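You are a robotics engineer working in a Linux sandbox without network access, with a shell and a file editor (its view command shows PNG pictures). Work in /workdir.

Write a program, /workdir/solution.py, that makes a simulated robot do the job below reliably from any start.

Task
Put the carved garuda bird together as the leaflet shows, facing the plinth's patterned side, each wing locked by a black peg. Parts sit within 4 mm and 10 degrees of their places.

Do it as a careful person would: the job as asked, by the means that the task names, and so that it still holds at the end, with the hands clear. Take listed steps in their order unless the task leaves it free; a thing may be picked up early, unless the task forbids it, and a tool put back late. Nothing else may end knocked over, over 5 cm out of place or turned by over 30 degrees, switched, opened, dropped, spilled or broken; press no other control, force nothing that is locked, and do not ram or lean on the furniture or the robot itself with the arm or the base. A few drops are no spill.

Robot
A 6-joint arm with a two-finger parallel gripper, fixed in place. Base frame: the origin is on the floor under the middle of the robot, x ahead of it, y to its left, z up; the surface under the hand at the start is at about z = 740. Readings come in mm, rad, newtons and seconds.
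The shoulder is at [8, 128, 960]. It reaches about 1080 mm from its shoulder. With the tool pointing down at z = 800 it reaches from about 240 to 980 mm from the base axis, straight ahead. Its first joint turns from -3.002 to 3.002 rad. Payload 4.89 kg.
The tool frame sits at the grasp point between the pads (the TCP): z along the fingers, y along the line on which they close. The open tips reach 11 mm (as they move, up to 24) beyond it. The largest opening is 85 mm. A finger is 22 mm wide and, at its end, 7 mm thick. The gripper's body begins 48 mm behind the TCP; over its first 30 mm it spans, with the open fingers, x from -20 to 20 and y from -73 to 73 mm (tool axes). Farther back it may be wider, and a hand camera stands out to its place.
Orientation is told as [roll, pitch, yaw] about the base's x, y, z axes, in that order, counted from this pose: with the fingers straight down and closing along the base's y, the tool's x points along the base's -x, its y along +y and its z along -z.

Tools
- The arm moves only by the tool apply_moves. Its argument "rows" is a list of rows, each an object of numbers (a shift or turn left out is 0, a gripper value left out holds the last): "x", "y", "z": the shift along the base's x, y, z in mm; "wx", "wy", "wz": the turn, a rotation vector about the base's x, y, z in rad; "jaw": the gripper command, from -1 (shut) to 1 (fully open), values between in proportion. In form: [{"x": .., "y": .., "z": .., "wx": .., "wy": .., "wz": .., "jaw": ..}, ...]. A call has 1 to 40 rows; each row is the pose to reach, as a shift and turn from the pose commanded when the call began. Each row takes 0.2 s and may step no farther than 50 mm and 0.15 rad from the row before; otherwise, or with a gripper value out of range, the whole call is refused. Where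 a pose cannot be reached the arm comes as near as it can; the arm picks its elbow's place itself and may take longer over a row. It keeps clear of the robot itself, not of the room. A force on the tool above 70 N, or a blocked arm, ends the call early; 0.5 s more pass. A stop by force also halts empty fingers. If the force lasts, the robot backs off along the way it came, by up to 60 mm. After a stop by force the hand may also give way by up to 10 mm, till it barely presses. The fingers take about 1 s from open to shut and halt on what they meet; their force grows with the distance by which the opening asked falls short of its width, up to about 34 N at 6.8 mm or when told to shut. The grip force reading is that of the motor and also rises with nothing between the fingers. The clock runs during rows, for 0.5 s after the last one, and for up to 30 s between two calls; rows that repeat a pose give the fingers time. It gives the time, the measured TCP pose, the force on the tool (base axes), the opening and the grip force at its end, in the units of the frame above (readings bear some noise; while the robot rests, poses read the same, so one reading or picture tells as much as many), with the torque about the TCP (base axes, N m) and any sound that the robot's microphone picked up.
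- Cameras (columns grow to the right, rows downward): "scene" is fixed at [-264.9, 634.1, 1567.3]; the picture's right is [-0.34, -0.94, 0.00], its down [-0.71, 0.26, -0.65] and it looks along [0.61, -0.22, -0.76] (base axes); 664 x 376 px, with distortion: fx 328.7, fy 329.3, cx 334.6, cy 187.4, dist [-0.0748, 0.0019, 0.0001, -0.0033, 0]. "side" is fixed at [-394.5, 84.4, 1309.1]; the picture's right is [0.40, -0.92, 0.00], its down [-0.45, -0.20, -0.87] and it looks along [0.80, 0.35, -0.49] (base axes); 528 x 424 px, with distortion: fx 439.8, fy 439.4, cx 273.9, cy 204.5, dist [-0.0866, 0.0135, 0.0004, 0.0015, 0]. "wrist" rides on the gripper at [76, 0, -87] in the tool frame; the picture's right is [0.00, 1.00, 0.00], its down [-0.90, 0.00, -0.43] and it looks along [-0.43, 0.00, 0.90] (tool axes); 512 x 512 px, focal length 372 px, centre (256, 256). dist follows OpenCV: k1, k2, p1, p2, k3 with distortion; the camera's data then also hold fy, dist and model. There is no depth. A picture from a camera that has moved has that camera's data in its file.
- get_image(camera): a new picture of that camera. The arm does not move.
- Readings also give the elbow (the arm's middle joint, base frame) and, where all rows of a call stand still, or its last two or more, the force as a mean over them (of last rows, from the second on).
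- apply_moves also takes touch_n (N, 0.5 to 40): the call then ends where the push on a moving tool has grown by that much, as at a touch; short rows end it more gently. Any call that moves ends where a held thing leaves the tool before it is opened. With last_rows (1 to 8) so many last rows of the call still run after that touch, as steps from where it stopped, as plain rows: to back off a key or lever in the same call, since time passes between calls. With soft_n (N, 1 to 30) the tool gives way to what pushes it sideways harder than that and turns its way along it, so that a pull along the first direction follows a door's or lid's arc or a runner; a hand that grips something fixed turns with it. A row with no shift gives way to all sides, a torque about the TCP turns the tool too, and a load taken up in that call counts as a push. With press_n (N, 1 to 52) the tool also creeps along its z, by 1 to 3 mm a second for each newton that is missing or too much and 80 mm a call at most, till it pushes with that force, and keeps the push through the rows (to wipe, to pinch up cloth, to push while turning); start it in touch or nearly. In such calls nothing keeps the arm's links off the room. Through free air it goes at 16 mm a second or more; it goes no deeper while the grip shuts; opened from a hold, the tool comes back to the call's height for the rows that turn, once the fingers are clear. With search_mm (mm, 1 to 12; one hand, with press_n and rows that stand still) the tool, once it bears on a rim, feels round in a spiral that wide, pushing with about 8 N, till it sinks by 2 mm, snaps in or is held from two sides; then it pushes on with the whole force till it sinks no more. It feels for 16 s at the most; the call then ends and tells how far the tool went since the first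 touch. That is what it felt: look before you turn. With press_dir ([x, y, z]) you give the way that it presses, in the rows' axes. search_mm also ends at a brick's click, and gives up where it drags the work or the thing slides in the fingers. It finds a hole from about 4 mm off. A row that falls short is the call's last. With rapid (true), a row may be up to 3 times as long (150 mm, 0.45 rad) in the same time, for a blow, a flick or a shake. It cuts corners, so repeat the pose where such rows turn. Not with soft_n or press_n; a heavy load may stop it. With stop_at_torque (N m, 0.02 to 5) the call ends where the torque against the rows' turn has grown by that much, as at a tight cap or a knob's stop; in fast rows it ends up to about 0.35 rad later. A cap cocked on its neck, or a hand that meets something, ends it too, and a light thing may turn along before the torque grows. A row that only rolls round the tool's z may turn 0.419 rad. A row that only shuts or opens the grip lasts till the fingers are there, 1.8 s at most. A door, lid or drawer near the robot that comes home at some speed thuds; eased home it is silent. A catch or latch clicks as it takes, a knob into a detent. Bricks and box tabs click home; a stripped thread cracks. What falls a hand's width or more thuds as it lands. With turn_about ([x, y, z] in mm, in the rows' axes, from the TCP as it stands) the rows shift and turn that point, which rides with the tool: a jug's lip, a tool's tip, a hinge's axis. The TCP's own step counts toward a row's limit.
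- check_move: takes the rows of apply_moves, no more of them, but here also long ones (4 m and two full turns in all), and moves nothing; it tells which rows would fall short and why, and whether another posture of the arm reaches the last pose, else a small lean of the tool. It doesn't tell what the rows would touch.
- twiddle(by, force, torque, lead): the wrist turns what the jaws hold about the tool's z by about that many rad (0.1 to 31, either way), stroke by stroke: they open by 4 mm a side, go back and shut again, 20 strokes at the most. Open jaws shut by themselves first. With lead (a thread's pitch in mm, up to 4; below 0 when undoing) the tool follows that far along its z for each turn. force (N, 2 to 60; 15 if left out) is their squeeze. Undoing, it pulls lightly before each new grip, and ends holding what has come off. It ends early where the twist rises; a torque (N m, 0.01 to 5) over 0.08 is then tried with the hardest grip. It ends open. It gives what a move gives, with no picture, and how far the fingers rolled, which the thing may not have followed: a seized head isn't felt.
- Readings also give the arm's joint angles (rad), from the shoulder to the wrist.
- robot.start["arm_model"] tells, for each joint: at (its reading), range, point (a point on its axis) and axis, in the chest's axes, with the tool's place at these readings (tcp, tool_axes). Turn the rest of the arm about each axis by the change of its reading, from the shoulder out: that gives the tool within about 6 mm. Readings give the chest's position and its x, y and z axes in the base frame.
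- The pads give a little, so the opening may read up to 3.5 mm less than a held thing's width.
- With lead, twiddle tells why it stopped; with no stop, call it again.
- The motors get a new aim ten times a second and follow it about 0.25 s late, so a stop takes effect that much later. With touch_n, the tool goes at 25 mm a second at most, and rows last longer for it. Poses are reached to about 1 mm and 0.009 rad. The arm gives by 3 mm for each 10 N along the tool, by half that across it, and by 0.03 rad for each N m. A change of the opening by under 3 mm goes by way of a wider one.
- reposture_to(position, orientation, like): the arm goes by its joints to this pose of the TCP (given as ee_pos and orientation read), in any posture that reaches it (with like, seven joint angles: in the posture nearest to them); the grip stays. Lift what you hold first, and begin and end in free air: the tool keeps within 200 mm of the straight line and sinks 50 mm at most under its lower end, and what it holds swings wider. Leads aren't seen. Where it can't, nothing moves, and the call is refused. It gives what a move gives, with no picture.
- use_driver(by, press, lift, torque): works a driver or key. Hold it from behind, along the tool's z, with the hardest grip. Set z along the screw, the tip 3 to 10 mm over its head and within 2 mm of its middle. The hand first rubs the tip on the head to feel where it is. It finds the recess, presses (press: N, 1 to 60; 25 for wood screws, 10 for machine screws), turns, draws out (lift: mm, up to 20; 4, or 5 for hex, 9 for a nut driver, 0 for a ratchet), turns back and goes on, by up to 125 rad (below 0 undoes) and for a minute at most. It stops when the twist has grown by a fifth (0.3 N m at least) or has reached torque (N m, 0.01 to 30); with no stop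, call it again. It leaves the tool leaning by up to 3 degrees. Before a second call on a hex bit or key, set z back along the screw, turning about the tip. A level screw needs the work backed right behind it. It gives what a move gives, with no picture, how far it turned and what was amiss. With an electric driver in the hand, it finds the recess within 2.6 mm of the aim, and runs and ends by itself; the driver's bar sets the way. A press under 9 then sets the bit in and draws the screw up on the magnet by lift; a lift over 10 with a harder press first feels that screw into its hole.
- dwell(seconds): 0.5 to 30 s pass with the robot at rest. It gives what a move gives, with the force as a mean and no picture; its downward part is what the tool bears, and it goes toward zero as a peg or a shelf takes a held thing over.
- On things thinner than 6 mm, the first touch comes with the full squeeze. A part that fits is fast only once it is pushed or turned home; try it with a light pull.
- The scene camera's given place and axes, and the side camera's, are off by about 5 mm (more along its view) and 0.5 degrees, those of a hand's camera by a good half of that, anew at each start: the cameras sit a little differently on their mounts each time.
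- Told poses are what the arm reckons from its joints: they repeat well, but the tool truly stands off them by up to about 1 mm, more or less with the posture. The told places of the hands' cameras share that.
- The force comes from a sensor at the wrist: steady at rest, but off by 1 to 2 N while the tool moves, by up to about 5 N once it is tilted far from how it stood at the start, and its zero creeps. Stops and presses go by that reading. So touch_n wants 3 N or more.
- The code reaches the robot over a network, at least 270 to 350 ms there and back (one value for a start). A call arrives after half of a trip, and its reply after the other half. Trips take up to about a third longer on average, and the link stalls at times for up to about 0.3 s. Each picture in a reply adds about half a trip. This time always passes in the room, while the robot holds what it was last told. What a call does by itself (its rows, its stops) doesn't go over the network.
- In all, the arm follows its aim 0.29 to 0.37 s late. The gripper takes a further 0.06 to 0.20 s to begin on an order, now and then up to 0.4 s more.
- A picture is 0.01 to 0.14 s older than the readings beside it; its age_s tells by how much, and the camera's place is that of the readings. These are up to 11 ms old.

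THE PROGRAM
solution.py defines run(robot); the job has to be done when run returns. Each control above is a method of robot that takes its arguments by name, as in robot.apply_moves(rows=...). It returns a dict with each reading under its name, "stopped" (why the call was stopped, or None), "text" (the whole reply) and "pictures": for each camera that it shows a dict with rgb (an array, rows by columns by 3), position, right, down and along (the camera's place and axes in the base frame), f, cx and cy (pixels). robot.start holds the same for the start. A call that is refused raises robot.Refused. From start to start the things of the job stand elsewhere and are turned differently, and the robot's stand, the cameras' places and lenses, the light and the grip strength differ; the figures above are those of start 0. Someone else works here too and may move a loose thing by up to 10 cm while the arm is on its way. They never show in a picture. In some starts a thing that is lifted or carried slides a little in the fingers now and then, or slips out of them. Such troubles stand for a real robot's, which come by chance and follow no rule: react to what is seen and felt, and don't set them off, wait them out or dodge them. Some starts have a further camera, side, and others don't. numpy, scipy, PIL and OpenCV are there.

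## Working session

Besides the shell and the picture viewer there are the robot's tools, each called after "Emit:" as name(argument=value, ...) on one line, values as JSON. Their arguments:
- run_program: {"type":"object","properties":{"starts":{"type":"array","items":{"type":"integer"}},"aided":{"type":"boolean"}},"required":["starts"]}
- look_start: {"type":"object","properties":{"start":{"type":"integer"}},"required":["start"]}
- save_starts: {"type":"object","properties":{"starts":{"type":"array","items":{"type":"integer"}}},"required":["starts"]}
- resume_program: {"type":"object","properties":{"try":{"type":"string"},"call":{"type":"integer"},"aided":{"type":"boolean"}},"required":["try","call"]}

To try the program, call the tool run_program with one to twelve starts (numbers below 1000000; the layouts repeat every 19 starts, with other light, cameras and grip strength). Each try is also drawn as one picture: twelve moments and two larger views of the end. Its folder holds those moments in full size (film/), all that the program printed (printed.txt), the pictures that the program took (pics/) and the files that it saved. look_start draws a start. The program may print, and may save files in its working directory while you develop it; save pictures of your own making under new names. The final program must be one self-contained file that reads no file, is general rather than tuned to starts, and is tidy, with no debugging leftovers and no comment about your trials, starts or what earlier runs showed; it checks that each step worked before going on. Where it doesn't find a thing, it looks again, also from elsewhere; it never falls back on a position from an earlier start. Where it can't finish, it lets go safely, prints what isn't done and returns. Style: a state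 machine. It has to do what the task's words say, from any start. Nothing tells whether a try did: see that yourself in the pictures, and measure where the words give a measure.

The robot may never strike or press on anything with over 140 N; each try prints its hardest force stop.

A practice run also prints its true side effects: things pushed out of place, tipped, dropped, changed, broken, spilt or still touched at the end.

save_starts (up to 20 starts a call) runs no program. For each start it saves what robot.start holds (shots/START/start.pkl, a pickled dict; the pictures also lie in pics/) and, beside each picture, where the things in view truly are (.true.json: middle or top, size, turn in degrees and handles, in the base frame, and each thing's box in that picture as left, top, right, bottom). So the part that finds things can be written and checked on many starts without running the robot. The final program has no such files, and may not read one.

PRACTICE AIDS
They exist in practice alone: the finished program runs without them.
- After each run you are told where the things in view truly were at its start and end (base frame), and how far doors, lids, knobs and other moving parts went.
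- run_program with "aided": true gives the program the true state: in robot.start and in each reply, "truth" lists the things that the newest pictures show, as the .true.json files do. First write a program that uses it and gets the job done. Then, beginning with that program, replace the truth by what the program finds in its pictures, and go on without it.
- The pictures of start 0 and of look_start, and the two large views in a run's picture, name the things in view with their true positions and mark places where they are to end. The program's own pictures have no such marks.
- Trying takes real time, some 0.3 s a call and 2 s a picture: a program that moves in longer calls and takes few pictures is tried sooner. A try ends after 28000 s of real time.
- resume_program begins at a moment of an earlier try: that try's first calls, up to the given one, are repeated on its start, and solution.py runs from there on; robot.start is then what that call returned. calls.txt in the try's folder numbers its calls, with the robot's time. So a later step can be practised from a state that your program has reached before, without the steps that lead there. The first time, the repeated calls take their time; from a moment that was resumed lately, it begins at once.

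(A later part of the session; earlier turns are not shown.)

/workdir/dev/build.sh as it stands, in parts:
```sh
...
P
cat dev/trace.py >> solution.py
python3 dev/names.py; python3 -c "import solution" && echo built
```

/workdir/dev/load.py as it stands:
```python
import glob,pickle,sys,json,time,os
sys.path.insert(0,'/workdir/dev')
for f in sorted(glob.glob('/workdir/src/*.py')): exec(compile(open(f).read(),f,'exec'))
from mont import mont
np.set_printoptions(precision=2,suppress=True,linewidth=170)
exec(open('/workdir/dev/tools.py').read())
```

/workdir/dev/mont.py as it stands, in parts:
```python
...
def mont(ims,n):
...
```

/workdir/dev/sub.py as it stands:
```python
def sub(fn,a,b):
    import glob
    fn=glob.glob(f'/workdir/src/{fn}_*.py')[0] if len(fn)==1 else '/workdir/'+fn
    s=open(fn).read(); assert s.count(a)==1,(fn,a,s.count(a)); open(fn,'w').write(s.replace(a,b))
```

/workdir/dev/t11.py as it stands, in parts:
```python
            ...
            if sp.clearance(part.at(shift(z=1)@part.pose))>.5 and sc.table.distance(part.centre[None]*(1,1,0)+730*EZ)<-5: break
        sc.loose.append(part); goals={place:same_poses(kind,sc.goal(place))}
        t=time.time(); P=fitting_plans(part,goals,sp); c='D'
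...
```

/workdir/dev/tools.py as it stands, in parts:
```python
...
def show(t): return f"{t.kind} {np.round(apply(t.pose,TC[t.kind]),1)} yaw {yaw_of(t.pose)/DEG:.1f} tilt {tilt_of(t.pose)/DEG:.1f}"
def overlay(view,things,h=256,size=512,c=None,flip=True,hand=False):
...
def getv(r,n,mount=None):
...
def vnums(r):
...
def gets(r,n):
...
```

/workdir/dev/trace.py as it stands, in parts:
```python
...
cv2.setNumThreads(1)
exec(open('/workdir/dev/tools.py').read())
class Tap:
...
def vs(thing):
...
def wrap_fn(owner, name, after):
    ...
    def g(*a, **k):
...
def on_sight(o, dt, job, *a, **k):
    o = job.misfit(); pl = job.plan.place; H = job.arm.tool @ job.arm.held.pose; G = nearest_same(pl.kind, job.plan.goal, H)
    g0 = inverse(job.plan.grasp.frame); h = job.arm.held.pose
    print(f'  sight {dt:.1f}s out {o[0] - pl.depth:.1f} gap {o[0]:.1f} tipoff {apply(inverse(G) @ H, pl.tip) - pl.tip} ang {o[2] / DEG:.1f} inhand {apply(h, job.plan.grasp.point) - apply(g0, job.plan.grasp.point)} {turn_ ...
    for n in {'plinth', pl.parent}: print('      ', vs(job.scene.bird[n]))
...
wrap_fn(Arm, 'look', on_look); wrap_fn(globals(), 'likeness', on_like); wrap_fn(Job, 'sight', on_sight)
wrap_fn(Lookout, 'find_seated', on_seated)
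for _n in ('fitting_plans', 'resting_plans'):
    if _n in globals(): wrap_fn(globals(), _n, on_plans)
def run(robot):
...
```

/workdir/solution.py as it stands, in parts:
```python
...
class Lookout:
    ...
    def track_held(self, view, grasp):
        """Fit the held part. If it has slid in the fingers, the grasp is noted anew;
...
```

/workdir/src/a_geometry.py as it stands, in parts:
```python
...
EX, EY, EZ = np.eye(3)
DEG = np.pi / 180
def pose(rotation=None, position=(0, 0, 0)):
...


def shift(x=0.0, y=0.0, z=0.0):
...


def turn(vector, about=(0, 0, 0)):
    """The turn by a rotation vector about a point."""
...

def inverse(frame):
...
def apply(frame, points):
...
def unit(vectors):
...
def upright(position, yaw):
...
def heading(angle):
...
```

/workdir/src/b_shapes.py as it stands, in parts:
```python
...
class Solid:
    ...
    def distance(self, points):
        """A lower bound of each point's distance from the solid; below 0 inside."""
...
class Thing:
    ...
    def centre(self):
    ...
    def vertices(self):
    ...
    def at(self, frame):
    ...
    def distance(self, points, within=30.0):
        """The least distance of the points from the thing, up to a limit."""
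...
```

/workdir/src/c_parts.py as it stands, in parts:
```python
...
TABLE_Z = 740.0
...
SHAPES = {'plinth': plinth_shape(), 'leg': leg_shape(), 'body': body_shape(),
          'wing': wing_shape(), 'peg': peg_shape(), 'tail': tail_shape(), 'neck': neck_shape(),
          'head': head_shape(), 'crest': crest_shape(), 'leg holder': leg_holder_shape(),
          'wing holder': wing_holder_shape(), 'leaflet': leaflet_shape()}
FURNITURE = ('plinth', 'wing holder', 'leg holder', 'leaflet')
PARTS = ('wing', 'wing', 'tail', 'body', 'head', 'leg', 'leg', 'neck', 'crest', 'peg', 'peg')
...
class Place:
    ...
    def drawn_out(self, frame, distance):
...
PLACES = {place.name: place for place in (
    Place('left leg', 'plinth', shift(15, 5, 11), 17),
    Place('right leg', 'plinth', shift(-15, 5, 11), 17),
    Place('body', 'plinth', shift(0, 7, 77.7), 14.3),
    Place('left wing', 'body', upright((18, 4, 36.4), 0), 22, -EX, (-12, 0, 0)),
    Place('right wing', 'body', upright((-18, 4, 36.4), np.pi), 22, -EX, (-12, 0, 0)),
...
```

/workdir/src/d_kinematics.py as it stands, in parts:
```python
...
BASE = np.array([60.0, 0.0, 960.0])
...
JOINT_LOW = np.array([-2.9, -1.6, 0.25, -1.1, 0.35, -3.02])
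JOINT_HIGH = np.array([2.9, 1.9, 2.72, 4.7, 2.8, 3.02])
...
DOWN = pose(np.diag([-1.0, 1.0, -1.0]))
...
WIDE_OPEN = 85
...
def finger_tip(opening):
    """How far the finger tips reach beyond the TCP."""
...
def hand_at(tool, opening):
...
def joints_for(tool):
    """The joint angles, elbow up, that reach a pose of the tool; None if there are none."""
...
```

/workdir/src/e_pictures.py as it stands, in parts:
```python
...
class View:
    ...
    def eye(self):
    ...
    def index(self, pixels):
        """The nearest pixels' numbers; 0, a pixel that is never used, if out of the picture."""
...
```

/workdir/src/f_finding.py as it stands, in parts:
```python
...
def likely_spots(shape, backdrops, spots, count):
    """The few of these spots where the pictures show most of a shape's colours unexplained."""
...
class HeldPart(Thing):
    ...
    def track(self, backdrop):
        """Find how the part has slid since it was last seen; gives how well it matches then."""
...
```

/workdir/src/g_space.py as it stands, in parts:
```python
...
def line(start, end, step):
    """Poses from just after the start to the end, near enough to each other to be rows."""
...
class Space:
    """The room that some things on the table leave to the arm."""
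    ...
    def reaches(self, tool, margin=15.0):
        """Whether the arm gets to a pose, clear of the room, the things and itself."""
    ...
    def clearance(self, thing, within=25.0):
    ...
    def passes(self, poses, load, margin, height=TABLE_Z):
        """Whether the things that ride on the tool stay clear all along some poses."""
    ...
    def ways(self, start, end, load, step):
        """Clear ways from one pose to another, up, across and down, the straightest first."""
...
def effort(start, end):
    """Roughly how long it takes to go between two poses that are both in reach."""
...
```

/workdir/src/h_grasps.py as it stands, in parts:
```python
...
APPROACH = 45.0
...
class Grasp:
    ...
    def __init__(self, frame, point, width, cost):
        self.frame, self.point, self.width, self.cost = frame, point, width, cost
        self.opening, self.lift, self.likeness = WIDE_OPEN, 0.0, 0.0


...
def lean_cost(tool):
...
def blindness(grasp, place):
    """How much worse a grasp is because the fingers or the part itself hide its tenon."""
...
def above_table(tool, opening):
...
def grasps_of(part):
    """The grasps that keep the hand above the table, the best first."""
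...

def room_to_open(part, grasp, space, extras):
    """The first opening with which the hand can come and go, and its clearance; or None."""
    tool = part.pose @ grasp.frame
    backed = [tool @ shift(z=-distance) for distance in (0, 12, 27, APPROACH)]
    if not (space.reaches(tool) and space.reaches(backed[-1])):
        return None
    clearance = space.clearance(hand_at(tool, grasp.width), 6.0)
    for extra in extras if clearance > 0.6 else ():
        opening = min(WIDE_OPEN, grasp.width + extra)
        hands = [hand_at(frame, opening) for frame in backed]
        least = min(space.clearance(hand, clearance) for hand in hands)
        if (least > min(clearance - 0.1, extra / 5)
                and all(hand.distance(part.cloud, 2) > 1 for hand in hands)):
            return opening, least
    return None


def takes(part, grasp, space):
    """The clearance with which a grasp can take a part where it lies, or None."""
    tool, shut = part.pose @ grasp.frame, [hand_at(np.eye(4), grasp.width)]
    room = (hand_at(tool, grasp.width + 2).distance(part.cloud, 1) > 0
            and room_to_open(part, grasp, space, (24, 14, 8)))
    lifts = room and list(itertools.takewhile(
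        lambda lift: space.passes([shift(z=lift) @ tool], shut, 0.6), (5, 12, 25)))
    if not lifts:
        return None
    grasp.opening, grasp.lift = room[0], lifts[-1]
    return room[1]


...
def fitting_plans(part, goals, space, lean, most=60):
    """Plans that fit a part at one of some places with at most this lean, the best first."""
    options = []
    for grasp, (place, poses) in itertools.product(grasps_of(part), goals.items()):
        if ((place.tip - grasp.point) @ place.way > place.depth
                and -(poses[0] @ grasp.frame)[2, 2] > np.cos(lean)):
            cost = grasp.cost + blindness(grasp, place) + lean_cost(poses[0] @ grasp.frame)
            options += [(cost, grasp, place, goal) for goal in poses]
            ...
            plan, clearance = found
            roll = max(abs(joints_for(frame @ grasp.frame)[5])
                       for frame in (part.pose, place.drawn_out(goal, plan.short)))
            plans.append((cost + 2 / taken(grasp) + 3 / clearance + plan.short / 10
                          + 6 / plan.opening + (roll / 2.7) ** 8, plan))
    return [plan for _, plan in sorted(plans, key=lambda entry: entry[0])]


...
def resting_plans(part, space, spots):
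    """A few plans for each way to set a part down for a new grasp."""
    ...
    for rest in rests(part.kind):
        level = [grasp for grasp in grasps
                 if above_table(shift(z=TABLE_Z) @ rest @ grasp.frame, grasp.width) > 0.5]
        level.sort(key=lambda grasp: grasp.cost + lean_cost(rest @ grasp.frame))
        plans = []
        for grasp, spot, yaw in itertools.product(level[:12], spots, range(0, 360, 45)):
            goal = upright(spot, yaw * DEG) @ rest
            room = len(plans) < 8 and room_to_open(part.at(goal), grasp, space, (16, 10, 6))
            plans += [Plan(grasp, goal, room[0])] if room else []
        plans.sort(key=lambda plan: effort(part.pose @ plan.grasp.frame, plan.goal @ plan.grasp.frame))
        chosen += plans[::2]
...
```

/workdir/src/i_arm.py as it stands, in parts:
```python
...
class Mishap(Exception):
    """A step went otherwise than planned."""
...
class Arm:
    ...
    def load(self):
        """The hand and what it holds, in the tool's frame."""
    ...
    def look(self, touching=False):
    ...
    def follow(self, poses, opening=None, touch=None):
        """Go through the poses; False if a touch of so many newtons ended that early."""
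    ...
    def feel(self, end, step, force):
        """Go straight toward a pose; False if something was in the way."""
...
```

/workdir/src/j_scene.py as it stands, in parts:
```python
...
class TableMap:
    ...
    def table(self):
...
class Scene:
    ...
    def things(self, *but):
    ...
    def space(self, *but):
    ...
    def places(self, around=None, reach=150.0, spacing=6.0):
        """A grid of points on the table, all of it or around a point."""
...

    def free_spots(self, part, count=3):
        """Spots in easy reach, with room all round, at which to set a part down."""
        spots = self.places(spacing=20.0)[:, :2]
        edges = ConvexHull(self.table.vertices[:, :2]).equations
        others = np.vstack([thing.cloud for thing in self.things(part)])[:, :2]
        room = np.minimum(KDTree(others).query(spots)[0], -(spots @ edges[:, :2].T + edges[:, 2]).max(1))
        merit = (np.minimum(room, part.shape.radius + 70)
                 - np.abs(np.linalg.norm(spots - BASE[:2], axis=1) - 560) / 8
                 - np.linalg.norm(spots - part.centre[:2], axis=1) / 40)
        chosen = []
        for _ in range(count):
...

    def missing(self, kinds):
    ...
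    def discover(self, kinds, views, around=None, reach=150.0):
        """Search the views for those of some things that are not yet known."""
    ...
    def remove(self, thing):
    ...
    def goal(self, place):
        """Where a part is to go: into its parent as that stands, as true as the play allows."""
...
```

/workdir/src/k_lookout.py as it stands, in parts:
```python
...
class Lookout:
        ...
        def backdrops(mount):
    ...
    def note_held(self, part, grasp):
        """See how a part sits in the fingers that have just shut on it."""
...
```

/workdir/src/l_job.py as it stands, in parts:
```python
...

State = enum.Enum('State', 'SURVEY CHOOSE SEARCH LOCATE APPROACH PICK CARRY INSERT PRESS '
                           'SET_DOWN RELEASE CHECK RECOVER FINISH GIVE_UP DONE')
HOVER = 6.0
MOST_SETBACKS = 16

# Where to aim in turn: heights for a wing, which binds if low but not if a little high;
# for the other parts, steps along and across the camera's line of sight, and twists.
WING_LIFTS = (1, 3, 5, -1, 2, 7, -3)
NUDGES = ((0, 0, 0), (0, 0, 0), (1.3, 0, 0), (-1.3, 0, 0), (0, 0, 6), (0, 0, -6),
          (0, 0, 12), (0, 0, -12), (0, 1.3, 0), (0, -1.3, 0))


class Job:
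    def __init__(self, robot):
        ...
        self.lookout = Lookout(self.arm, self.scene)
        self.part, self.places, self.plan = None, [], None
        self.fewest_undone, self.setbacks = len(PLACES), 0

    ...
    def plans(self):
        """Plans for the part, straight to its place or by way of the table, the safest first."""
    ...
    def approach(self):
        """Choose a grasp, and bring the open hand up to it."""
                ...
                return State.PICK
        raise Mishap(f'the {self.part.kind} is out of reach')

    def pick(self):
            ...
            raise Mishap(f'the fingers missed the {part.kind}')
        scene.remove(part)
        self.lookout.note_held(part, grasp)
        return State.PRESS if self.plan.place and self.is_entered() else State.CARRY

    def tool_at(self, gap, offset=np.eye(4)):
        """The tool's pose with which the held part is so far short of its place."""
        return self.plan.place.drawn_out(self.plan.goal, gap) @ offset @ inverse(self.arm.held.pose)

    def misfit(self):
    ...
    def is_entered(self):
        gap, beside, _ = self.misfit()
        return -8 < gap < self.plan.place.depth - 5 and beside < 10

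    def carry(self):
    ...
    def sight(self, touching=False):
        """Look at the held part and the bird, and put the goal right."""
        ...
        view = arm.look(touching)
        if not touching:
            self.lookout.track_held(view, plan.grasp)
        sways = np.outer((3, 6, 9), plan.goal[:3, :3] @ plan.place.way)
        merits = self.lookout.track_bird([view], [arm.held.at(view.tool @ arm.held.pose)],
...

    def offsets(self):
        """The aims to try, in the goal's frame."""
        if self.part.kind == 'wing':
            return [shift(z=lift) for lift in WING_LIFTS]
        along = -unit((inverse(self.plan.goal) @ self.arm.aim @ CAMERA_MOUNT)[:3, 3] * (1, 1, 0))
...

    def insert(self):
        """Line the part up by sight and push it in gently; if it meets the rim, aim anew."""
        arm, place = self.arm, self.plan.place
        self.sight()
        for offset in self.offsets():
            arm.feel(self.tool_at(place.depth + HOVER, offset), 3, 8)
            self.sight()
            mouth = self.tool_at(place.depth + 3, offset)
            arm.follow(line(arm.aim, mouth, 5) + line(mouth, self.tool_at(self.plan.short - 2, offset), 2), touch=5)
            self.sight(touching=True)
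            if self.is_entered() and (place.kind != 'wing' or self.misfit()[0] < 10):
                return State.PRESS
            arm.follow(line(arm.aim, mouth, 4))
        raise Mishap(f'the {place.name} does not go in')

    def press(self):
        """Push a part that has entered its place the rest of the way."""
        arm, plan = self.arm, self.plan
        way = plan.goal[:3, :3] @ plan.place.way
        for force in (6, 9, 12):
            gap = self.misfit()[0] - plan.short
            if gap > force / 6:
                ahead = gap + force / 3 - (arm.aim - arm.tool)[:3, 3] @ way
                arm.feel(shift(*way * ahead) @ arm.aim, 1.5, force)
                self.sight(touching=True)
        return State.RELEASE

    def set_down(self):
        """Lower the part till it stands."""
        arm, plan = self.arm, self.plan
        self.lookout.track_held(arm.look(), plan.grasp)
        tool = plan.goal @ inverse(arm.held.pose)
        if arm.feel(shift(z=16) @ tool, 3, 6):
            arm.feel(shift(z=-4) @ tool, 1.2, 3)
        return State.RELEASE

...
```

```bash
cd /workdir && python3 - <<'E'
import sys; sys.path.insert(0,'/workdir/dev')
from sub import sub
sub('l','''WING_LIFTS = (1, 3, 5, -1, 2, 7, -3)
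NUDGES = ((0, 0, 0), (0, 0, 0), (1.3, 0, 0), (-1.3, 0, 0), (0, 0, 6), (0, 0, -6),
          (0, 0, 12), (0, 0, -12), (0, 1.3, 0), (0, -1.3, 0))
''','''WING_NUDGES = ((0, 1), (0, 3), (0, -1), (1, 1.5), (-1, 1.5), (0, 5), (0, -3))
NUDGES = ((0, 0, 0), (0, 0, 0), (1.3, 0, 0), (-1.3, 0, 0), (0, 0, 7), (0, 0, -7),
          (2.8, 0, 0), (-2.8, 0, 0), (0, 1.3, 0), (0, -1.3, 0))
''')
sub('l','''# Where to aim in turn: heights for a wing, which binds if low but not if a little high;
# for the other''','''# Where to aim in turn: aside and up for a wing, which binds if low but not if a little high;
# for the other''')
sub('l','''        gap, beside, _ = self.misfit()
        return -8 < gap < self.plan.place.depth - 5 and beside < 10
''','''        gap, beside, angle = self.misfit()
        taper = 8 if self.part.kind == 'wing' else 5
        return -8 < gap < self.plan.place.depth - taper and beside < 7 and angle < 14 * DEG
''')
sub('l','''        if not touching:
            self.lookout.track_held(view, plan.grasp)
''','''        if arm.held.track(self.scene.backdrops([view])[0]) < LEAST_MATCH and not touching:
            raise Mishap(f'the {self.part.kind} has slid too far in the fingers')
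''')
s=open('src/l_job.py').read()
a=s.index('    def insert(self):'); b=s.index('    def set_down(self):')
s=s[:a]+'''    def insert(self):
        """Line the part up by sight and push it in gently; if it meets the rim, aim anew."""
        arm, place = self.arm, self.plan.place
        # A wing goes half way at first: if it binds, the bird sways but the plinth stays put.
        end = place.depth / 2 if place.kind == 'wing' else self.plan.short - 2
        self.sight()
        hover = self.tool_at(place.depth + HOVER)
        for self.offset in self.offsets():
            arm.feel(hover, 4, 10)
            self.sight()
            hover, mouth = (self.tool_at(place.depth + out) for out in (HOVER, 3))
            arm.follow(line(arm.aim, mouth, 5) + line(mouth, self.tool_at(end), 2), touch=5)
            self.sight(touching=True)
            if self.is_entered():
                return State.PRESS
        raise Mishap(f'the {place.name} does not go in')

    def press(self):
        """Push a part that has entered its place the rest of the way."""
        arm, plan = self.arm, self.plan
        if self.part.kind == 'wing':
            level = self.tool_at(self.misfit()[0])
            arm.follow(line(arm.aim, level, 2) + line(level, self.tool_at(-3), 2), touch=8)
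            self.sight(touching=True)
            return State.RELEASE
        way = plan.goal[:3, :3] @ plan.place.way
        for force in (6, 9, 12):
            gap = self.misfit()[0] - plan.short
            if gap > force / 6 and self.is_entered():
                ahead = gap + force / 3 - (arm.aim - arm.tool)[:3, 3] @ way
                arm.feel(shift(*way * ahead) @ arm.aim, 1.5, force)
                self.sight(touching=True)
        return State.RELEASE

'''+s[b:]
open('src/l_job.py','w').write(s)
sub('l','''    def tool_at(self, gap, offset=np.eye(4)):''','''    def tool_at(self, gap):''')
sub('l','''gap) @ offset @ inverse''','''gap) @ self.offset @ inverse''')
sub('l','''[shift(z=lift) for lift in WING_LIFTS]''','''[shift(0, aside, up) for aside, up in WING_NUDGES]''')
sub('l','''        self.lookout.note_held(part, grasp)
''','''        self.lookout.note_held(part, grasp)
        self.offset = self.offsets()[0]
''')
sub('l','''self.places, self.plan = None, [], None
''','''self.places, self.plan, self.offset = None, [], None, None
''')
sub('l','''        self.lookout.track_held(arm.look(), plan.grasp)
''','''        arm.held.track(self.scene.backdrops([arm.look()])[0])
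''')
sub('l','MOST_SETBACKS = 16\n','LEAST_MATCH = 0.2\nMOST_SETBACKS = 16\n')
sub('dev/trace.py',"g0 = inverse(job.plan.grasp.frame); h","g0 = job.arm.held.first; h")
sub('dev/trace.py',"wrap_fn(Lookout, 'find_seated', on_seated)","""wrap_fn(Lookout, 'find_seated', on_seated)
wrap_fn(HeldPart, '__init__', lambda o, dt, h, *a: setattr(h, 'first', h.pose))
wrap_fn(HeldPart, 'track', lambda o, dt, h, b: print(f'      held {o:.2f} {dt:.1f}s {vs(h.at(b.view.tool @ h.pose))}'))""")
E
grep -h "SEATED.*peg like" runs/02[01]*/log.txt | awk '{print $5"/"$7}' | tr '\n' ' '
cat > dev/t18.py <<'E'
exec(open('/workdir/dev/load.py').read())
# top view of the believed scene + plan statistics: t18.py run n [run n ...]
def topview(j,size=520,half=330,c=None):
    im=np.full((size,size,3),255,np.uint8); c=j.part.centre if c is None else c; z=size/2/half
    px=lambda p:np.round((p[:,:2]-c[:2])*(z,-z)+size/2).astype(np.int32)
    cv2.polylines(im,[cv2.convexHull(px(j.scene.table.vertices))],True,(255,0,0))
    for t in j.scene.things():
        for s in t.shape.solids: cv2.polylines(im,[cv2.convexHull(px(apply(t.pose,s.vertices)))],True,(0,0,255) if t is j.part else (0,0,0))
    return im
if __name__=='__main__':
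  ims=[]
  for r,n in zip(sys.argv[1::2],sys.argv[2::2]):
    n=int(n); j=gets(r,n); sp=j.scene.space(j.part); G=grasps_of(j.part); T=[g for g in G if takes(j.part,g,sp)]
    print(r,show(j.part),len(G),'reach',sum(sp.reaches(j.part.pose@g.frame) for g in G),'clear',sum(sp.clearance(hand_at(j.part.pose@g.frame,g.width))>.6 for g in G),'takes',len(T))
    ims+=[topview(j),overlay(getv(r,max(k for k in vnums(r) if k<=n-2)),[j.scene.table]+j.scene.things(),256,520)]
  cv2.imwrite('/workdir/tmp/r.png',mont([cv2.resize(i,(400,400),interpolation=cv2.INTER_AREA) for i in ims],4))
E
python3 dev/t18.py 021_start2 278 021_start4 425 021_start3 152 021_start3 349
```

```text
0.61/13.83 0.54/11.77 0.55/-1.08 0.17/17.41 0.83/-0.11 0.79/0.48 0.00/0.00 0.00/-0.00 0.16/22.33 0.11/7.88 0.18/24.27 0.83/0.80 0.86/0.48 0.71/0.17 0.79/0.90 0.26/5.47 0.14/3.58 0.04/23.97 0.84/0.95 021_start2 peg [280.6 630.6 746. ] yaw 106.9 tilt 90.1 180 reach 111 clear 29 takes 2
021_start4 peg [300.7 565.8 745.9] yaw -57.4 tilt 84.6 138 reach 94 clear 0 takes 0
021_start3 wing [798.8 366.7 792.9] yaw -159.5 tilt 0.0 1106 reach 370 clear 927 takes 267
021_start3 peg [221.7 315.8 746.4] yaw -82.9 tilt 90.1 193 reach 152 clear 182 takes 123
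```

View /workdir/tmp/r.png

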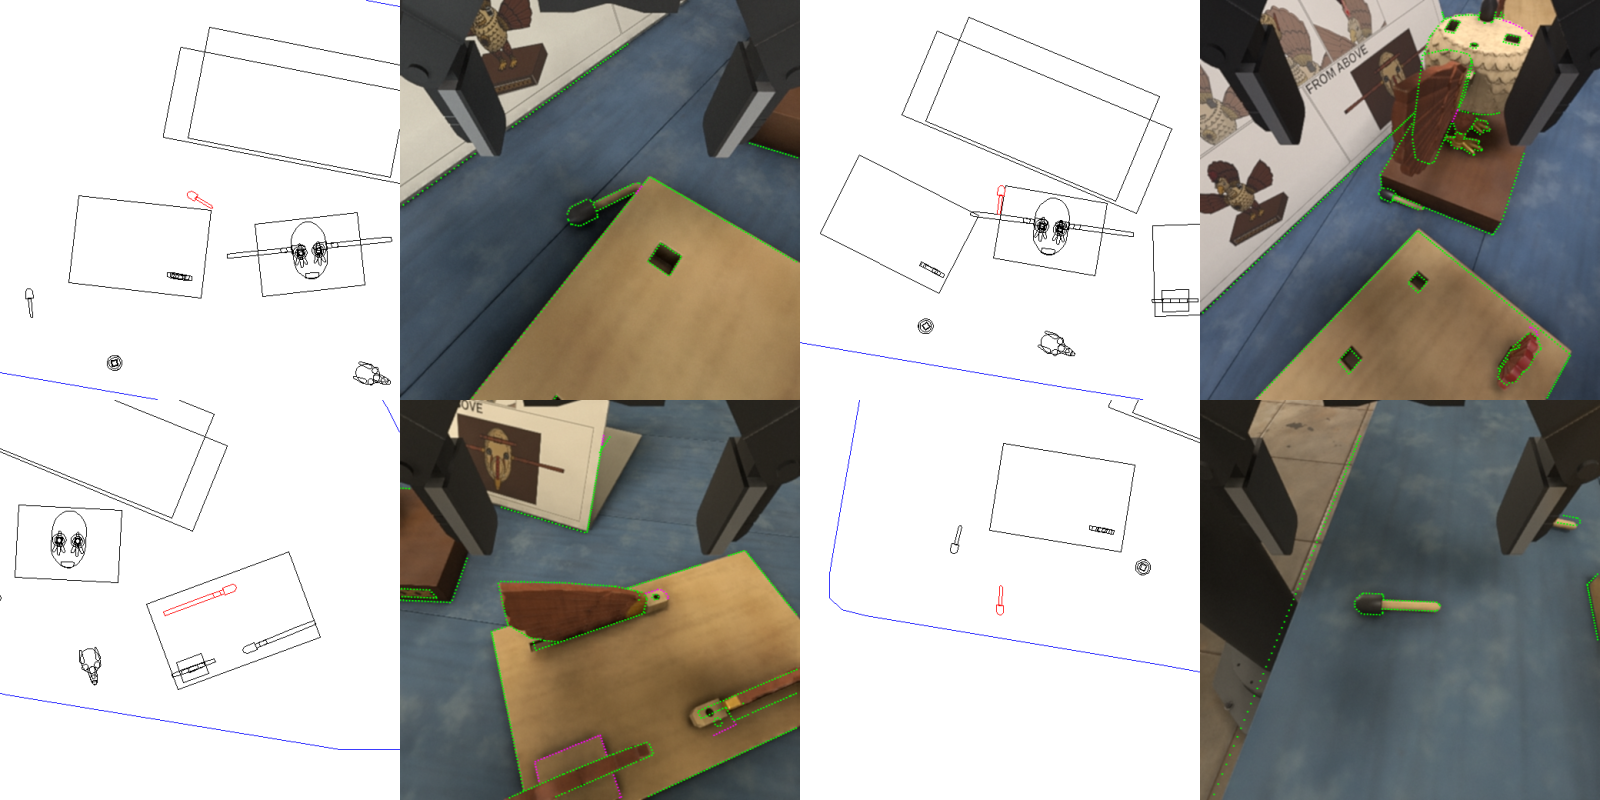

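```bash
cd /workdir && cat > tmp/a.py <<'E'
exec(open('/workdir/dev/load.py').read())
d=pickle.load(open('shots/3/start.pkl','rb')); print([j['range'] for j in d['arm_model']['joints']] if 'joints' in d['arm_model'] else d['arm_model'])
j=gets('021_start3',152); sp=j.scene.space(j.part)
JH,JL=JOINT_HIGH.copy(),JOINT_LOW.copy(); JOINT_HIGH[5]=4; JOINT_LOW[5]=-4
pl=PLACES['right wing']
G=[g for g in grasps_of(j.part) if blindness(g,pl)<1 and g.point[0]==48][:60:6]
for g in G: t=j.part.pose@g.frame; print(g.frame[:3,2],joints_for(t),sp.reaches(t),takes(j.part,g,sp))
JOINT_HIGH[:]=JH; JOINT_LOW[:]=JL
j=gets('021_start2',278); part=j.part; sp=j.scene.space(part)
for g in grasps_of(part):
    t=part.pose@g.frame; c=sp.clearance(hand_at(t,g.width))
    if c>.6 and sp.reaches(t): print(g.width,round(g.cost,1),t[:3,2],round(c,1),round(sp.clearance(hand_at(t,g.width+8)),1),room_to_open(part,g,sp,(24,14,8)),takes(part,g,sp),g.lift)
print(len(resting_plans(part,sp,j.scene.free_spots(part))))
E
python3 tmp/a.py
```

```text
{'at': [0.46757, -0.26023, 0.0, 1.94465, 1.68302, 1.57045, 0.46775], 'range': [[-2.96706, 2.96706], [-1.65806, 1.95477], [0.0, 0.0], [0.03491, 2.86234], [-1.15192, 4.76475], [-2.96706, 2.96706], [-3.05433, 3.05433]], 'point': [[60.0, 0.0, 0.0], [-2.2, 123.2, 0.0], [-2.2, 123.2, 0.0], [-40.8, -43.0, 410.7], [306.9, 132.5, 366.2], [249.6, 245.9, 366.2], [338.8, 290.9, 266.1]], 'axis': [[0.0, 0.0, 1.0], [-0.4507, 0.8927, 0.0], [0.0, 0.0, 0.0], [-0.4507, 0.8927, 0.0], [0.4507, -0.8927, 0.0], [-0.8927, -0.4507, 0.0014], [-0.0014, -0.0004, -1.0]], 'slides': [False, False, False, False, False, False, False], 'tcp': [338.6, 290.9, 124.0], 'tool_axes': [[-1.0, 0.0002, 0.0014], [0.0002, 1.0, -0.0004], [-0.0014, -0.0004, -1.0]]}
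[ 0.  0. -1.] [0.3  1.01 0.98 1.99 1.57 3.08] True 6.0
[ 0.5   0.   -0.87] None False None
[-0.5   0.   -0.87] [0.29 0.88 1.49 2.9  1.54 3.08] True None
[ 0.26  0.   -0.97] [0.3  1.23 0.47 1.44 1.58 3.09] True None
[ 0.26  0.   -0.97] [0.3  1.26 0.42 1.41 1.58 3.09] True None
[ 0.71  0.   -0.71] None False None
[-0.26  0.   -0.97] [0.29 0.9  1.26 2.42 1.55 3.08] True 6.0
[-0.87  0.   -0.5 ] [0.28 1.07 1.61 3.73 1.5  3.1 ] False None
[ 0.71  0.   -0.71] None False None
[-0.87  0.   -0.5 ] [0.28 1.05 1.64 3.74 1.5  3.1 ] False None
12 1.2 [ 0. -0. -1.] 1.8 -1.4 None None 0.0
12 1.2 [ 0. -0. -1.] 1.8 -1.4 None None 0.0
12 1.5 [ 0. -0. -1.] 3.3 -0.3 None None 0.0
12 1.5 [ 0. -0. -1.] 3.3 -0.3 None None 0.0
12 1.6 [-0.22  0.13 -0.97] 1.7 -1.2 None None 0.0
12 1.6 [-0.22  0.13 -0.97] 1.7 -1.2 None None 0.0
12 2.5 [ 0.61 -0.36 -0.71] 1.1 -2.4 None None 0.0
12 3.1 [ 0.22 -0.13 -0.97] 1.2 -2.4 None None 0.0
12 3.1 [ 0.22 -0.13 -0.97] 1.2 -2.4 None None 0.0
12 5.0 [ 0. -0. -1.] 4.1 0.4 None None 0.0
12 5.0 [ 0. -0. -1.] 4.1 0.4 None None 0.0
12 5.1 [-0.22  0.13 -0.97] 2.0 -0.6 None None 0.0
12 5.1 [-0.22  0.13 -0.97] 2.0 -0.6 None None 0.0
12 6.0 [ 0.61 -0.36 -0.71] 1.2 -1.8 None None 0.0
47 8.5 [-0.02 -0.04 -1.  ] 2.0 3.8 (71, np.float64(2.0441910934405314)) 2.0441910934405314 25
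5 11.2 [-0.17 -0.29 -0.94] 2.1 -1.3 None None 0.0
5 11.2 [-0.17 -0.29 -0.94] 2.1 -1.3 None None 0.0
5 11.3 [-0.39 -0.15 -0.91] 1.3 -1.6 None None 0.0
5 11.3 [-0.39 -0.15 -0.91] 1.3 -1.6 None None 0.0
47 12.0 [-0.02 -0.04 -1.  ] 3.8 4.2 (71, np.float64(3.7612795112688673)) 3.7612795112688673 25
5 12.2 [ 0.49 -0.57 -0.66] 1.0 -1.6 None None 0.0
5 12.2 [ 0.49 -0.57 -0.66] 1.0 -1.6 None None 0.0
0
```

```bash
cd /workdir && python3 - <<'E'
import sys; sys.path.insert(0,'/workdir/dev')
from sub import sub
sub('h','''        self.opening, self.lift, self.likeness = WIDE_OPEN, 0.0, 0.0
''','''        self.opening, self.lift, self.skew = WIDE_OPEN, 0.0, 0.0

    def on(self, part):
        """The tool's pose to grip a part with; if that is skew, the fingers turn the part square."""
        return part.pose @ self.frame @ turn(self.skew * EZ)
''')
sub('h','''def room_to_open(part, grasp, space, extras):
    """The first opening with which the hand can come and go, and its clearance; or None."""
    tool = part.pose @ grasp.frame
''','''def room_to_open(part, grasp, space, extras, skew=0.0):
    """The first opening with which the hand can come and go, and its clearance; or None."""
    tool = part.pose @ grasp.frame @ turn(skew * EZ)
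''')
sub('h','''    tool, shut = part.pose @ grasp.frame, [hand_at(np.eye(4), grasp.width)]
    room = (hand_at(tool, grasp.width + 2).distance(part.cloud, 1) > 0
            and room_to_open(part, grasp, space, (24, 14, 8)))
''','''    grasp.skew = next((skew for skew in np.array([0, -3.5, 3.5, -7, 7]) * DEG
                       if joints_for(part.pose @ grasp.frame @ turn(skew * EZ)) is not None), 0.0)
    tool, shut = grasp.on(part), [hand_at(np.eye(4), grasp.width)]
    room = (hand_at(part.pose @ grasp.frame, grasp.width + 2).distance(part.cloud, 1) > 0
            and room_to_open(part, grasp, space, (24, 14, 8, 4), grasp.skew))
''')
sub('h','''            roll = max(abs(joints_for(frame @ grasp.frame)[5])
                       for frame in (part.pose, place.drawn_out(goal, plan.short)))
            plans.append((cost + 2 / taken(grasp) + 3 / clearance + plan.short / 10
                          + 6 / plan.opening + (roll / 2.7) ** 8, plan))
''','''            roll = max(abs(joints_for(tool)[5])
                       for tool in (grasp.on(part), place.drawn_out(goal, plan.short) @ grasp.frame))
            plans.append((cost + 2 / taken(grasp) + 3 / clearance + plan.short / 10
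                          + 6 / plan.opening + (roll / 2.7) ** 8 + 15 * abs(grasp.skew), plan))
''')
sub('h','''        level = [grasp for grasp in grasps
                 if above_table(shift(z=TABLE_Z) @ rest @ grasp.frame, grasp.width) > 0.5]
        level.sort(key=lambda grasp: grasp.cost + lean_cost(rest @ grasp.frame))
''','''        drops = {grasp: max(0, 0.5 - above_table(shift(z=TABLE_Z) @ rest @ grasp.frame, grasp.width))
                 for grasp in grasps}
        level = sorted((grasp for grasp in grasps if drops[grasp] < 4),
                       key=lambda grasp: grasp.cost + lean_cost(rest @ grasp.frame) + 2 * drops[grasp])
''')
sub('h','''            goal = upright(spot, yaw * DEG) @ rest
''','''            goal = upright(spot + drops[grasp] * EZ, yaw * DEG) @ rest
''')
sub('h','effort(part.pose @ plan.grasp.frame,','effort(plan.grasp.on(part),')
open('src/h_grasps.py','a').write('''

def shoves(part, space, room_at):
    """Ways to push a part out of a tight spot with shut fingers: the tool's first and last pose."""
    others = Space.clearance(space, part.at(shift(z=2) @ part.pose), 0.0)
    slides = []
    for way in map(heading, np.arange(0, 360, 10) * DEG):
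        slides += list(itertools.takewhile(
            lambda slide: space.clearance(part.at(shift(*slide + 2 * EZ) @ part.pose), 0.0) > others - 3,
            np.outer((15, 30, 45, 60), way)))[1::2]
    slides.sort(key=lambda slide: -room_at(part.centre + slide))
    turns = [turn(lean * DEG * heading(side * DEG)) @ turn(roll * DEG * EZ) @ DOWN
             for lean in (0, 20, 40, 60, 75) for side in range(0, 360 if lean else 1, 30)
             for roll in range(0, 360, 90)]
    fingers, bottom = [hand_at(np.eye(4), 0)], max(TABLE_Z, part.vertices[:, 2].min())
    for slide, frame, aside in itertools.product(slides[:24:2], turns, (0, -7, 7, -12, 12)):
        way = unit(slide)
        tool = (upright(part.centre + aside * np.cross(EZ, way), np.arctan2(way[1], way[0]))
                @ frame @ shift(z=-finger_tip(0)))
        tool = shift(z=bottom + 1.5 - TABLE_Z - above_table(tool, 0)) @ tool
        if hand_at(tool, 0).distance(part.cloud, 1) < -1 and space.passes([tool], fingers, 1.0):
            start = next(frame for frame in (shift(*-way * back) @ tool for back in itertools.count(10, 4))
                         if hand_at(frame, 0).distance(part.cloud, 4) > 3)
            end = shift(*slide) @ start
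            if space.passes(line(start @ shift(z=-APPROACH), start, 12) + line(start, end, 8), fingers, 1.0):
                yield start, end
'''.replace('Space.clearance(space, ','space.clearance('))
sub('j','''    def free_spots(self, part, count=3):
        """Spots in easy reach, with room all round, at which to set a part down."""
        spots = self.places(spacing=20.0)[:, :2]
        edges = ConvexHull(self.table.vertices[:, :2]).equations
        others = np.vstack([thing.cloud for thing in self.things(part)])[:, :2]
        room = np.minimum(KDTree(others).query(spots)[0], -(spots @ edges[:, :2].T + edges[:, 2]).max(1))
        merit = (np.minimum(room, part.shape.radius + 70)
                 - np.abs(np.linalg.norm(spots - BASE[:2], axis=1) - 560) / 8
                 - np.linalg.norm(spots - part.centre[:2], axis=1) / 40)
''','''    def handiness(self, part, spots):
        """How good some spots are for a part: in easy reach, and with room all round."""
        spots, edges = spots[:, :2], ConvexHull(self.table.vertices[:, :2]).equations
        others = np.vstack([thing.cloud for thing in self.things(part)])
        room = KDTree(others[others[:, 2] > TABLE_Z + 5, :2]).query(spots)[0]
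        high = KDTree(others[others[:, 2] > min(TABLE_Z + 70, others[:, 2].max() - 1), :2]).query(spots)[0]
        margin = -(spots @ edges[:, :2].T + edges[:, 2]).max(1)
        return (np.minimum(np.minimum(room, 2 * margin - 60), part.shape.radius + 70)
                + np.minimum(high, 150) / 3 - np.abs(np.linalg.norm(spots - BASE[:2], axis=1) - 560) / 8)

    def free_spots(self, part, count=3):
        """Handy spots at which to set a part down."""
        spots = self.places(spacing=20.0)[:, :2]
        merit = self.handiness(part, spots) - np.linalg.norm(spots - part.centre[:2], axis=1) / 40
''')
sub('h','def shoves(part, space, room_at):','def shoves(part, space, handiness):')
sub('h','''    slides.sort(key=lambda slide: -room_at(part.centre + slide))
''','''    slides = np.reshape(slides, (-1, 3))
    slides = slides[np.argsort(-handiness(part, part.centre + slides))]
''')
sub('l','''            tool = part.pose @ grasp.frame
            load''','''            tool = grasp.on(part)
            load''')
sub('l','''        raise Mishap(f'the {self.part.kind} is out of reach')
''','''        if part not in self.scene.loose:
            raise Mishap(f'the {part.kind} is out of reach')
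        return State.SHOVE

    def shove(self):
        """Push a part that cannot be gripped where it lies toward more room."""
        arm, scene, part = self.arm, self.scene, self.part
        for start, end in itertools.islice(shoves(part, scene.space(part), scene.handiness), 40):
            if arm.travel(start @ shift(z=-APPROACH), scene.space(), 2):
                if arm.feel(start, 4, 6):
                    arm.feel(end, 3, 5)
                arm.feel(arm.aim @ shift(z=-APPROACH), 5, 10)
                part.pose = shift(*(end - start)[:3, 3] * 0.7) @ part.pose
                self.setbacks += 1
                return State.LOCATE
        raise Mishap(f'the {part.kind} is out of reach')
''')
sub('l','''        tool = part.pose @ grasp.frame
        if not arm.feel''','''        tool = grasp.on(part)
        if not arm.feel''')
sub('l','''        scene.remove(part)
        self.lookout.note_held''','''        scene.remove(part)
        part.pose = tool @ inverse(grasp.frame)
        self.lookout.note_held''')
sub('l',"LOCATE APPROACH PICK CARRY INSERT PRESS '\n                           'SET_DOWN","LOCATE APPROACH SHOVE PICK CARRY INSERT '\n                           'PRESS SET_DOWN")
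s=open('dev/t11.py').read()
a=s.index("        sc.loose.append(part); goals")
s=s[:a]+'''        sc.loose.append(part); j=mkjob(sc,part,place); t=time.time(); c=''
        for step in range(6):
            j.setbacks=step; j.plan=None; j.arm.aim=HOME
            try:
                st=j.approach()
                if st is State.SHOVE:
                    p0=part.pose; j.shove(); part.pose=shift(*(part.pose-p0)[:3,3]*.3)@part.pose; c+='s'
                elif j.plan.place: c+='D' if -(j.plan.goal@j.plan.grasp.frame)[2,2]>.45 else 'H'; c+='b'*int(blindness(j.plan.grasp,place)>4); break
                else: c+='r'; part.pose=j.plan.goal
            except Mishap: c+='X'; FAIL.append(topview(j,266,200)); break
        tmax=max(tmax,time.time()-t); res[r]+=c+' '
    print('   ',dict(res),f'{tmax:.1f}s',flush=True)
  if FAIL: cv2.imwrite(f'/workdir/tmp/f_{sys.argv[2].split()[-1]}.png',mont(FAIL[:18],6))
'''
s=s.replace("if __name__=='__main__':","""exec(open('/workdir/dev/t18.py').read().split('\\n',1)[1].split("if __name__")[0]); FAIL=[]
HOME=shift(400,350,1090)@DOWN
class FakeArm:
    held=None; aim=HOME
    def travel(s,end,space,opening=None):
        ok=any(space.ways(s.aim,end,[hand_at(np.eye(4),85),hand_at(np.eye(4),opening)],45))
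        if ok: s.aim=end
        return ok
    def feel(s,end,*a): s.aim=end; return True
def mkjob(sc,part,place):
    j=Job.__new__(Job); j.arm=FakeArm(); j.scene=sc; j.part=part; j.places=[place]; j.setbacks=0; return j
if __name__=='__main__':""")
open('dev/t11.py','w').write(s)
E
export OMP_NUM_THREADS=1; (timeout 560 python3 dev/t11.py 16 "left peg" neck crest "left leg" > tmp/o1.txt 2>&1 &  timeout 560 python3 dev/t11.py 12 head tail "left wing" body > tmp/o2.txt 2>&1; wait); cat tmp/o1.txt tmp/o2.txt
```

```text
left peg [[-0.4, 0.9, 0.1], [0.4, 0.9, 0.1], [-0.9, 0.4, 0.1], [0.9, 0.4, 0.1], [-0.9, -0.4, 0.1], [-0.4, -0.9, 0.1], [0.4, -0.9, 0.1], [0.9, -0.4, 0.1], [0.0, -0.0, -1.0]]
    {0: 'srD rD ', 1: 'D rD ', 2: 'rD D ', 3: 'D D ', 4: 'rD rD ', 5: 'ssssss rD ', 6: 'rD D ', 7: 'D ', 8: 'rD '} 79.7s
neck [[0.0, 0.0, 1.0], [0.8, -0.6, -0.1], [-0.6, -0.8, -0.1], [0.6, 0.8, -0.1], [-0.8, 0.6, -0.1], [1.0, 0.1, -0.1], [-0.1, 1.0, -0.1], [0.1, -1.0, -0.1], [-1.0, -0.1, -0.1], [0.0, -0.0, -1.0]]
    {0: 'D D ', 1: 'rD D ', 2: 'D rD ', 3: 'rD D ', 4: 'D D ', 5: 'D D ', 6: 'D ', 7: 'D ', 8: 'D ', 9: 'rD '} 12.3s
crest [[0.0, 0.0, 1.0], [-0.9, 0.0, 0.5], [0.9, 0.0, 0.5], [-0.0, -1.0, -0.0], [-0.0, 1.0, -0.0], [-0.8, 0.0, -0.6], [0.8, 0.0, -0.6]]
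    {0: 'D D D ', 1: 'D D D ', 2: 'ssD D ', 3: 'rD rD ', 4: 'rD D ', 5: 'rD D ', 6: 'rD D '} 36.5s
left leg [[0.0, 0.0, 1.0], [0.0, 0.7, 0.8], [1.0, -0.1, 0.1], [-1.0, -0.1, 0.1], [0.4, -0.9, -0.1], [-0.4, -0.9, -0.1], [0.8, 0.6, -0.2], [-0.8, 0.6, -0.2], [0.3, 0.9, -0.3]]
    {0: 'D D ', 1: 'D D ', 2: 'rDb D ', 3: 'D D ', 4: 'rD D ', 5: 'D D ', 6: 'rD rD ', 7: 'D ', 8: 'rD '} 5.2s
head [[0.0, 0.0, 1.0], [0.9, 0.3, 0.2], [-0.9, 0.3, 0.2], [0.1, -1.0, 0.1], [0.9, 0.0, -0.5], [-0.9, 0.0, -0.5], [0.0, -0.0, -1.0]]
    {0: 'D D ', 1: 'rD rD ', 2: 'rD rrD ', 3: 'D D ', 4: 'rD rD ', 5: 'rD ', 6: 'rrD '} 12.9s
tail [[-0.9, 0.0, 0.4], [0.9, 0.0, 0.4], [0.0, 1.0, -0.0], [0.0, -1.0, -0.0], [-0.8, 0.0, -0.6], [0.8, 0.0, -0.6]]
    {0: 'D D ', 1: 'D Db ', 2: 'D rD ', 3: 'D srD ', 4: 'rD rD ', 5: 'rrD srD '} 85.0s
left wing [[-0.0, 0.0, 1.0], [-0.8, 0.0, 0.7], [-0.0, -1.0, 0.0], [-0.0, 1.0, 0.0], [0.6, 0.0, -0.8]]
    {0: 'D D D ', 1: 'D D D ', 2: 'srrrrH rH ', 3: 'rD srrD ', 4: 'rrrrrr rrrrrr '} 44.8s
```

```bash
cd /workdir && export OMP_NUM_THREADS=1; (timeout 900 python3 dev/t11.py 12 body > tmp/o2.txt 2>&1 &) ; cat > tmp/a.py <<'E'
exec(open('/workdir/dev/load.py').read())
import re
r='021_start4'; ns=[n for n in vnums(r) if n<=47]; V=[getv(r,n) for n in ns[:-5]]; j=gets(r,47)
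for v in V: v.pose=v.tool@j.arm.mount
print([show(t) for t in j.scene.loose if t.kind in('peg','leaflet')])
sc=j.scene; pegs=[t for t in sc.loose if t.kind=='peg']; sc.loose=[]; sc.discover(FURNITURE+PARTS,V)
print([show(t) for t in j.scene.loose if t.kind in('peg','leaflet')], sc.missing(PARTS))
B=sc.backdrops(V); P=sc.places(); print(likely_spots(SHAPES['peg'],B,np.vstack([P+z*EZ for z in (5,15,25,35,45)]),10))
cv2.imwrite('tmp/r.png',mont([overlay(v,[sc.table]+sc.things(),256,400) for v in V[:12]],4))
E
python3 tmp/a.py
```

```text
['leaflet [369.1 713.7 872.5] yaw -22.7 tilt 0.0', 'peg [-85.9 651.1 749. ] yaw 114.9 tilt 92.8', 'peg [-17.9 439.5 746.6] yaw 67.4 tilt 90.6']
['leaflet [327.  731.3 872.5] yaw -22.6 tilt 0.0'] ['peg', 'peg']
[array([538., 628., 755.]), array([520., 646., 775.]), array([514., 664., 755.]), array([514., 628., 765.]), array([520., 682., 745.]), array([544., 610., 765.]), array([538., 652., 745.]), array([520., 610., 745.]), array([490., 628., 745.]), array([496., 646., 745.])]
```

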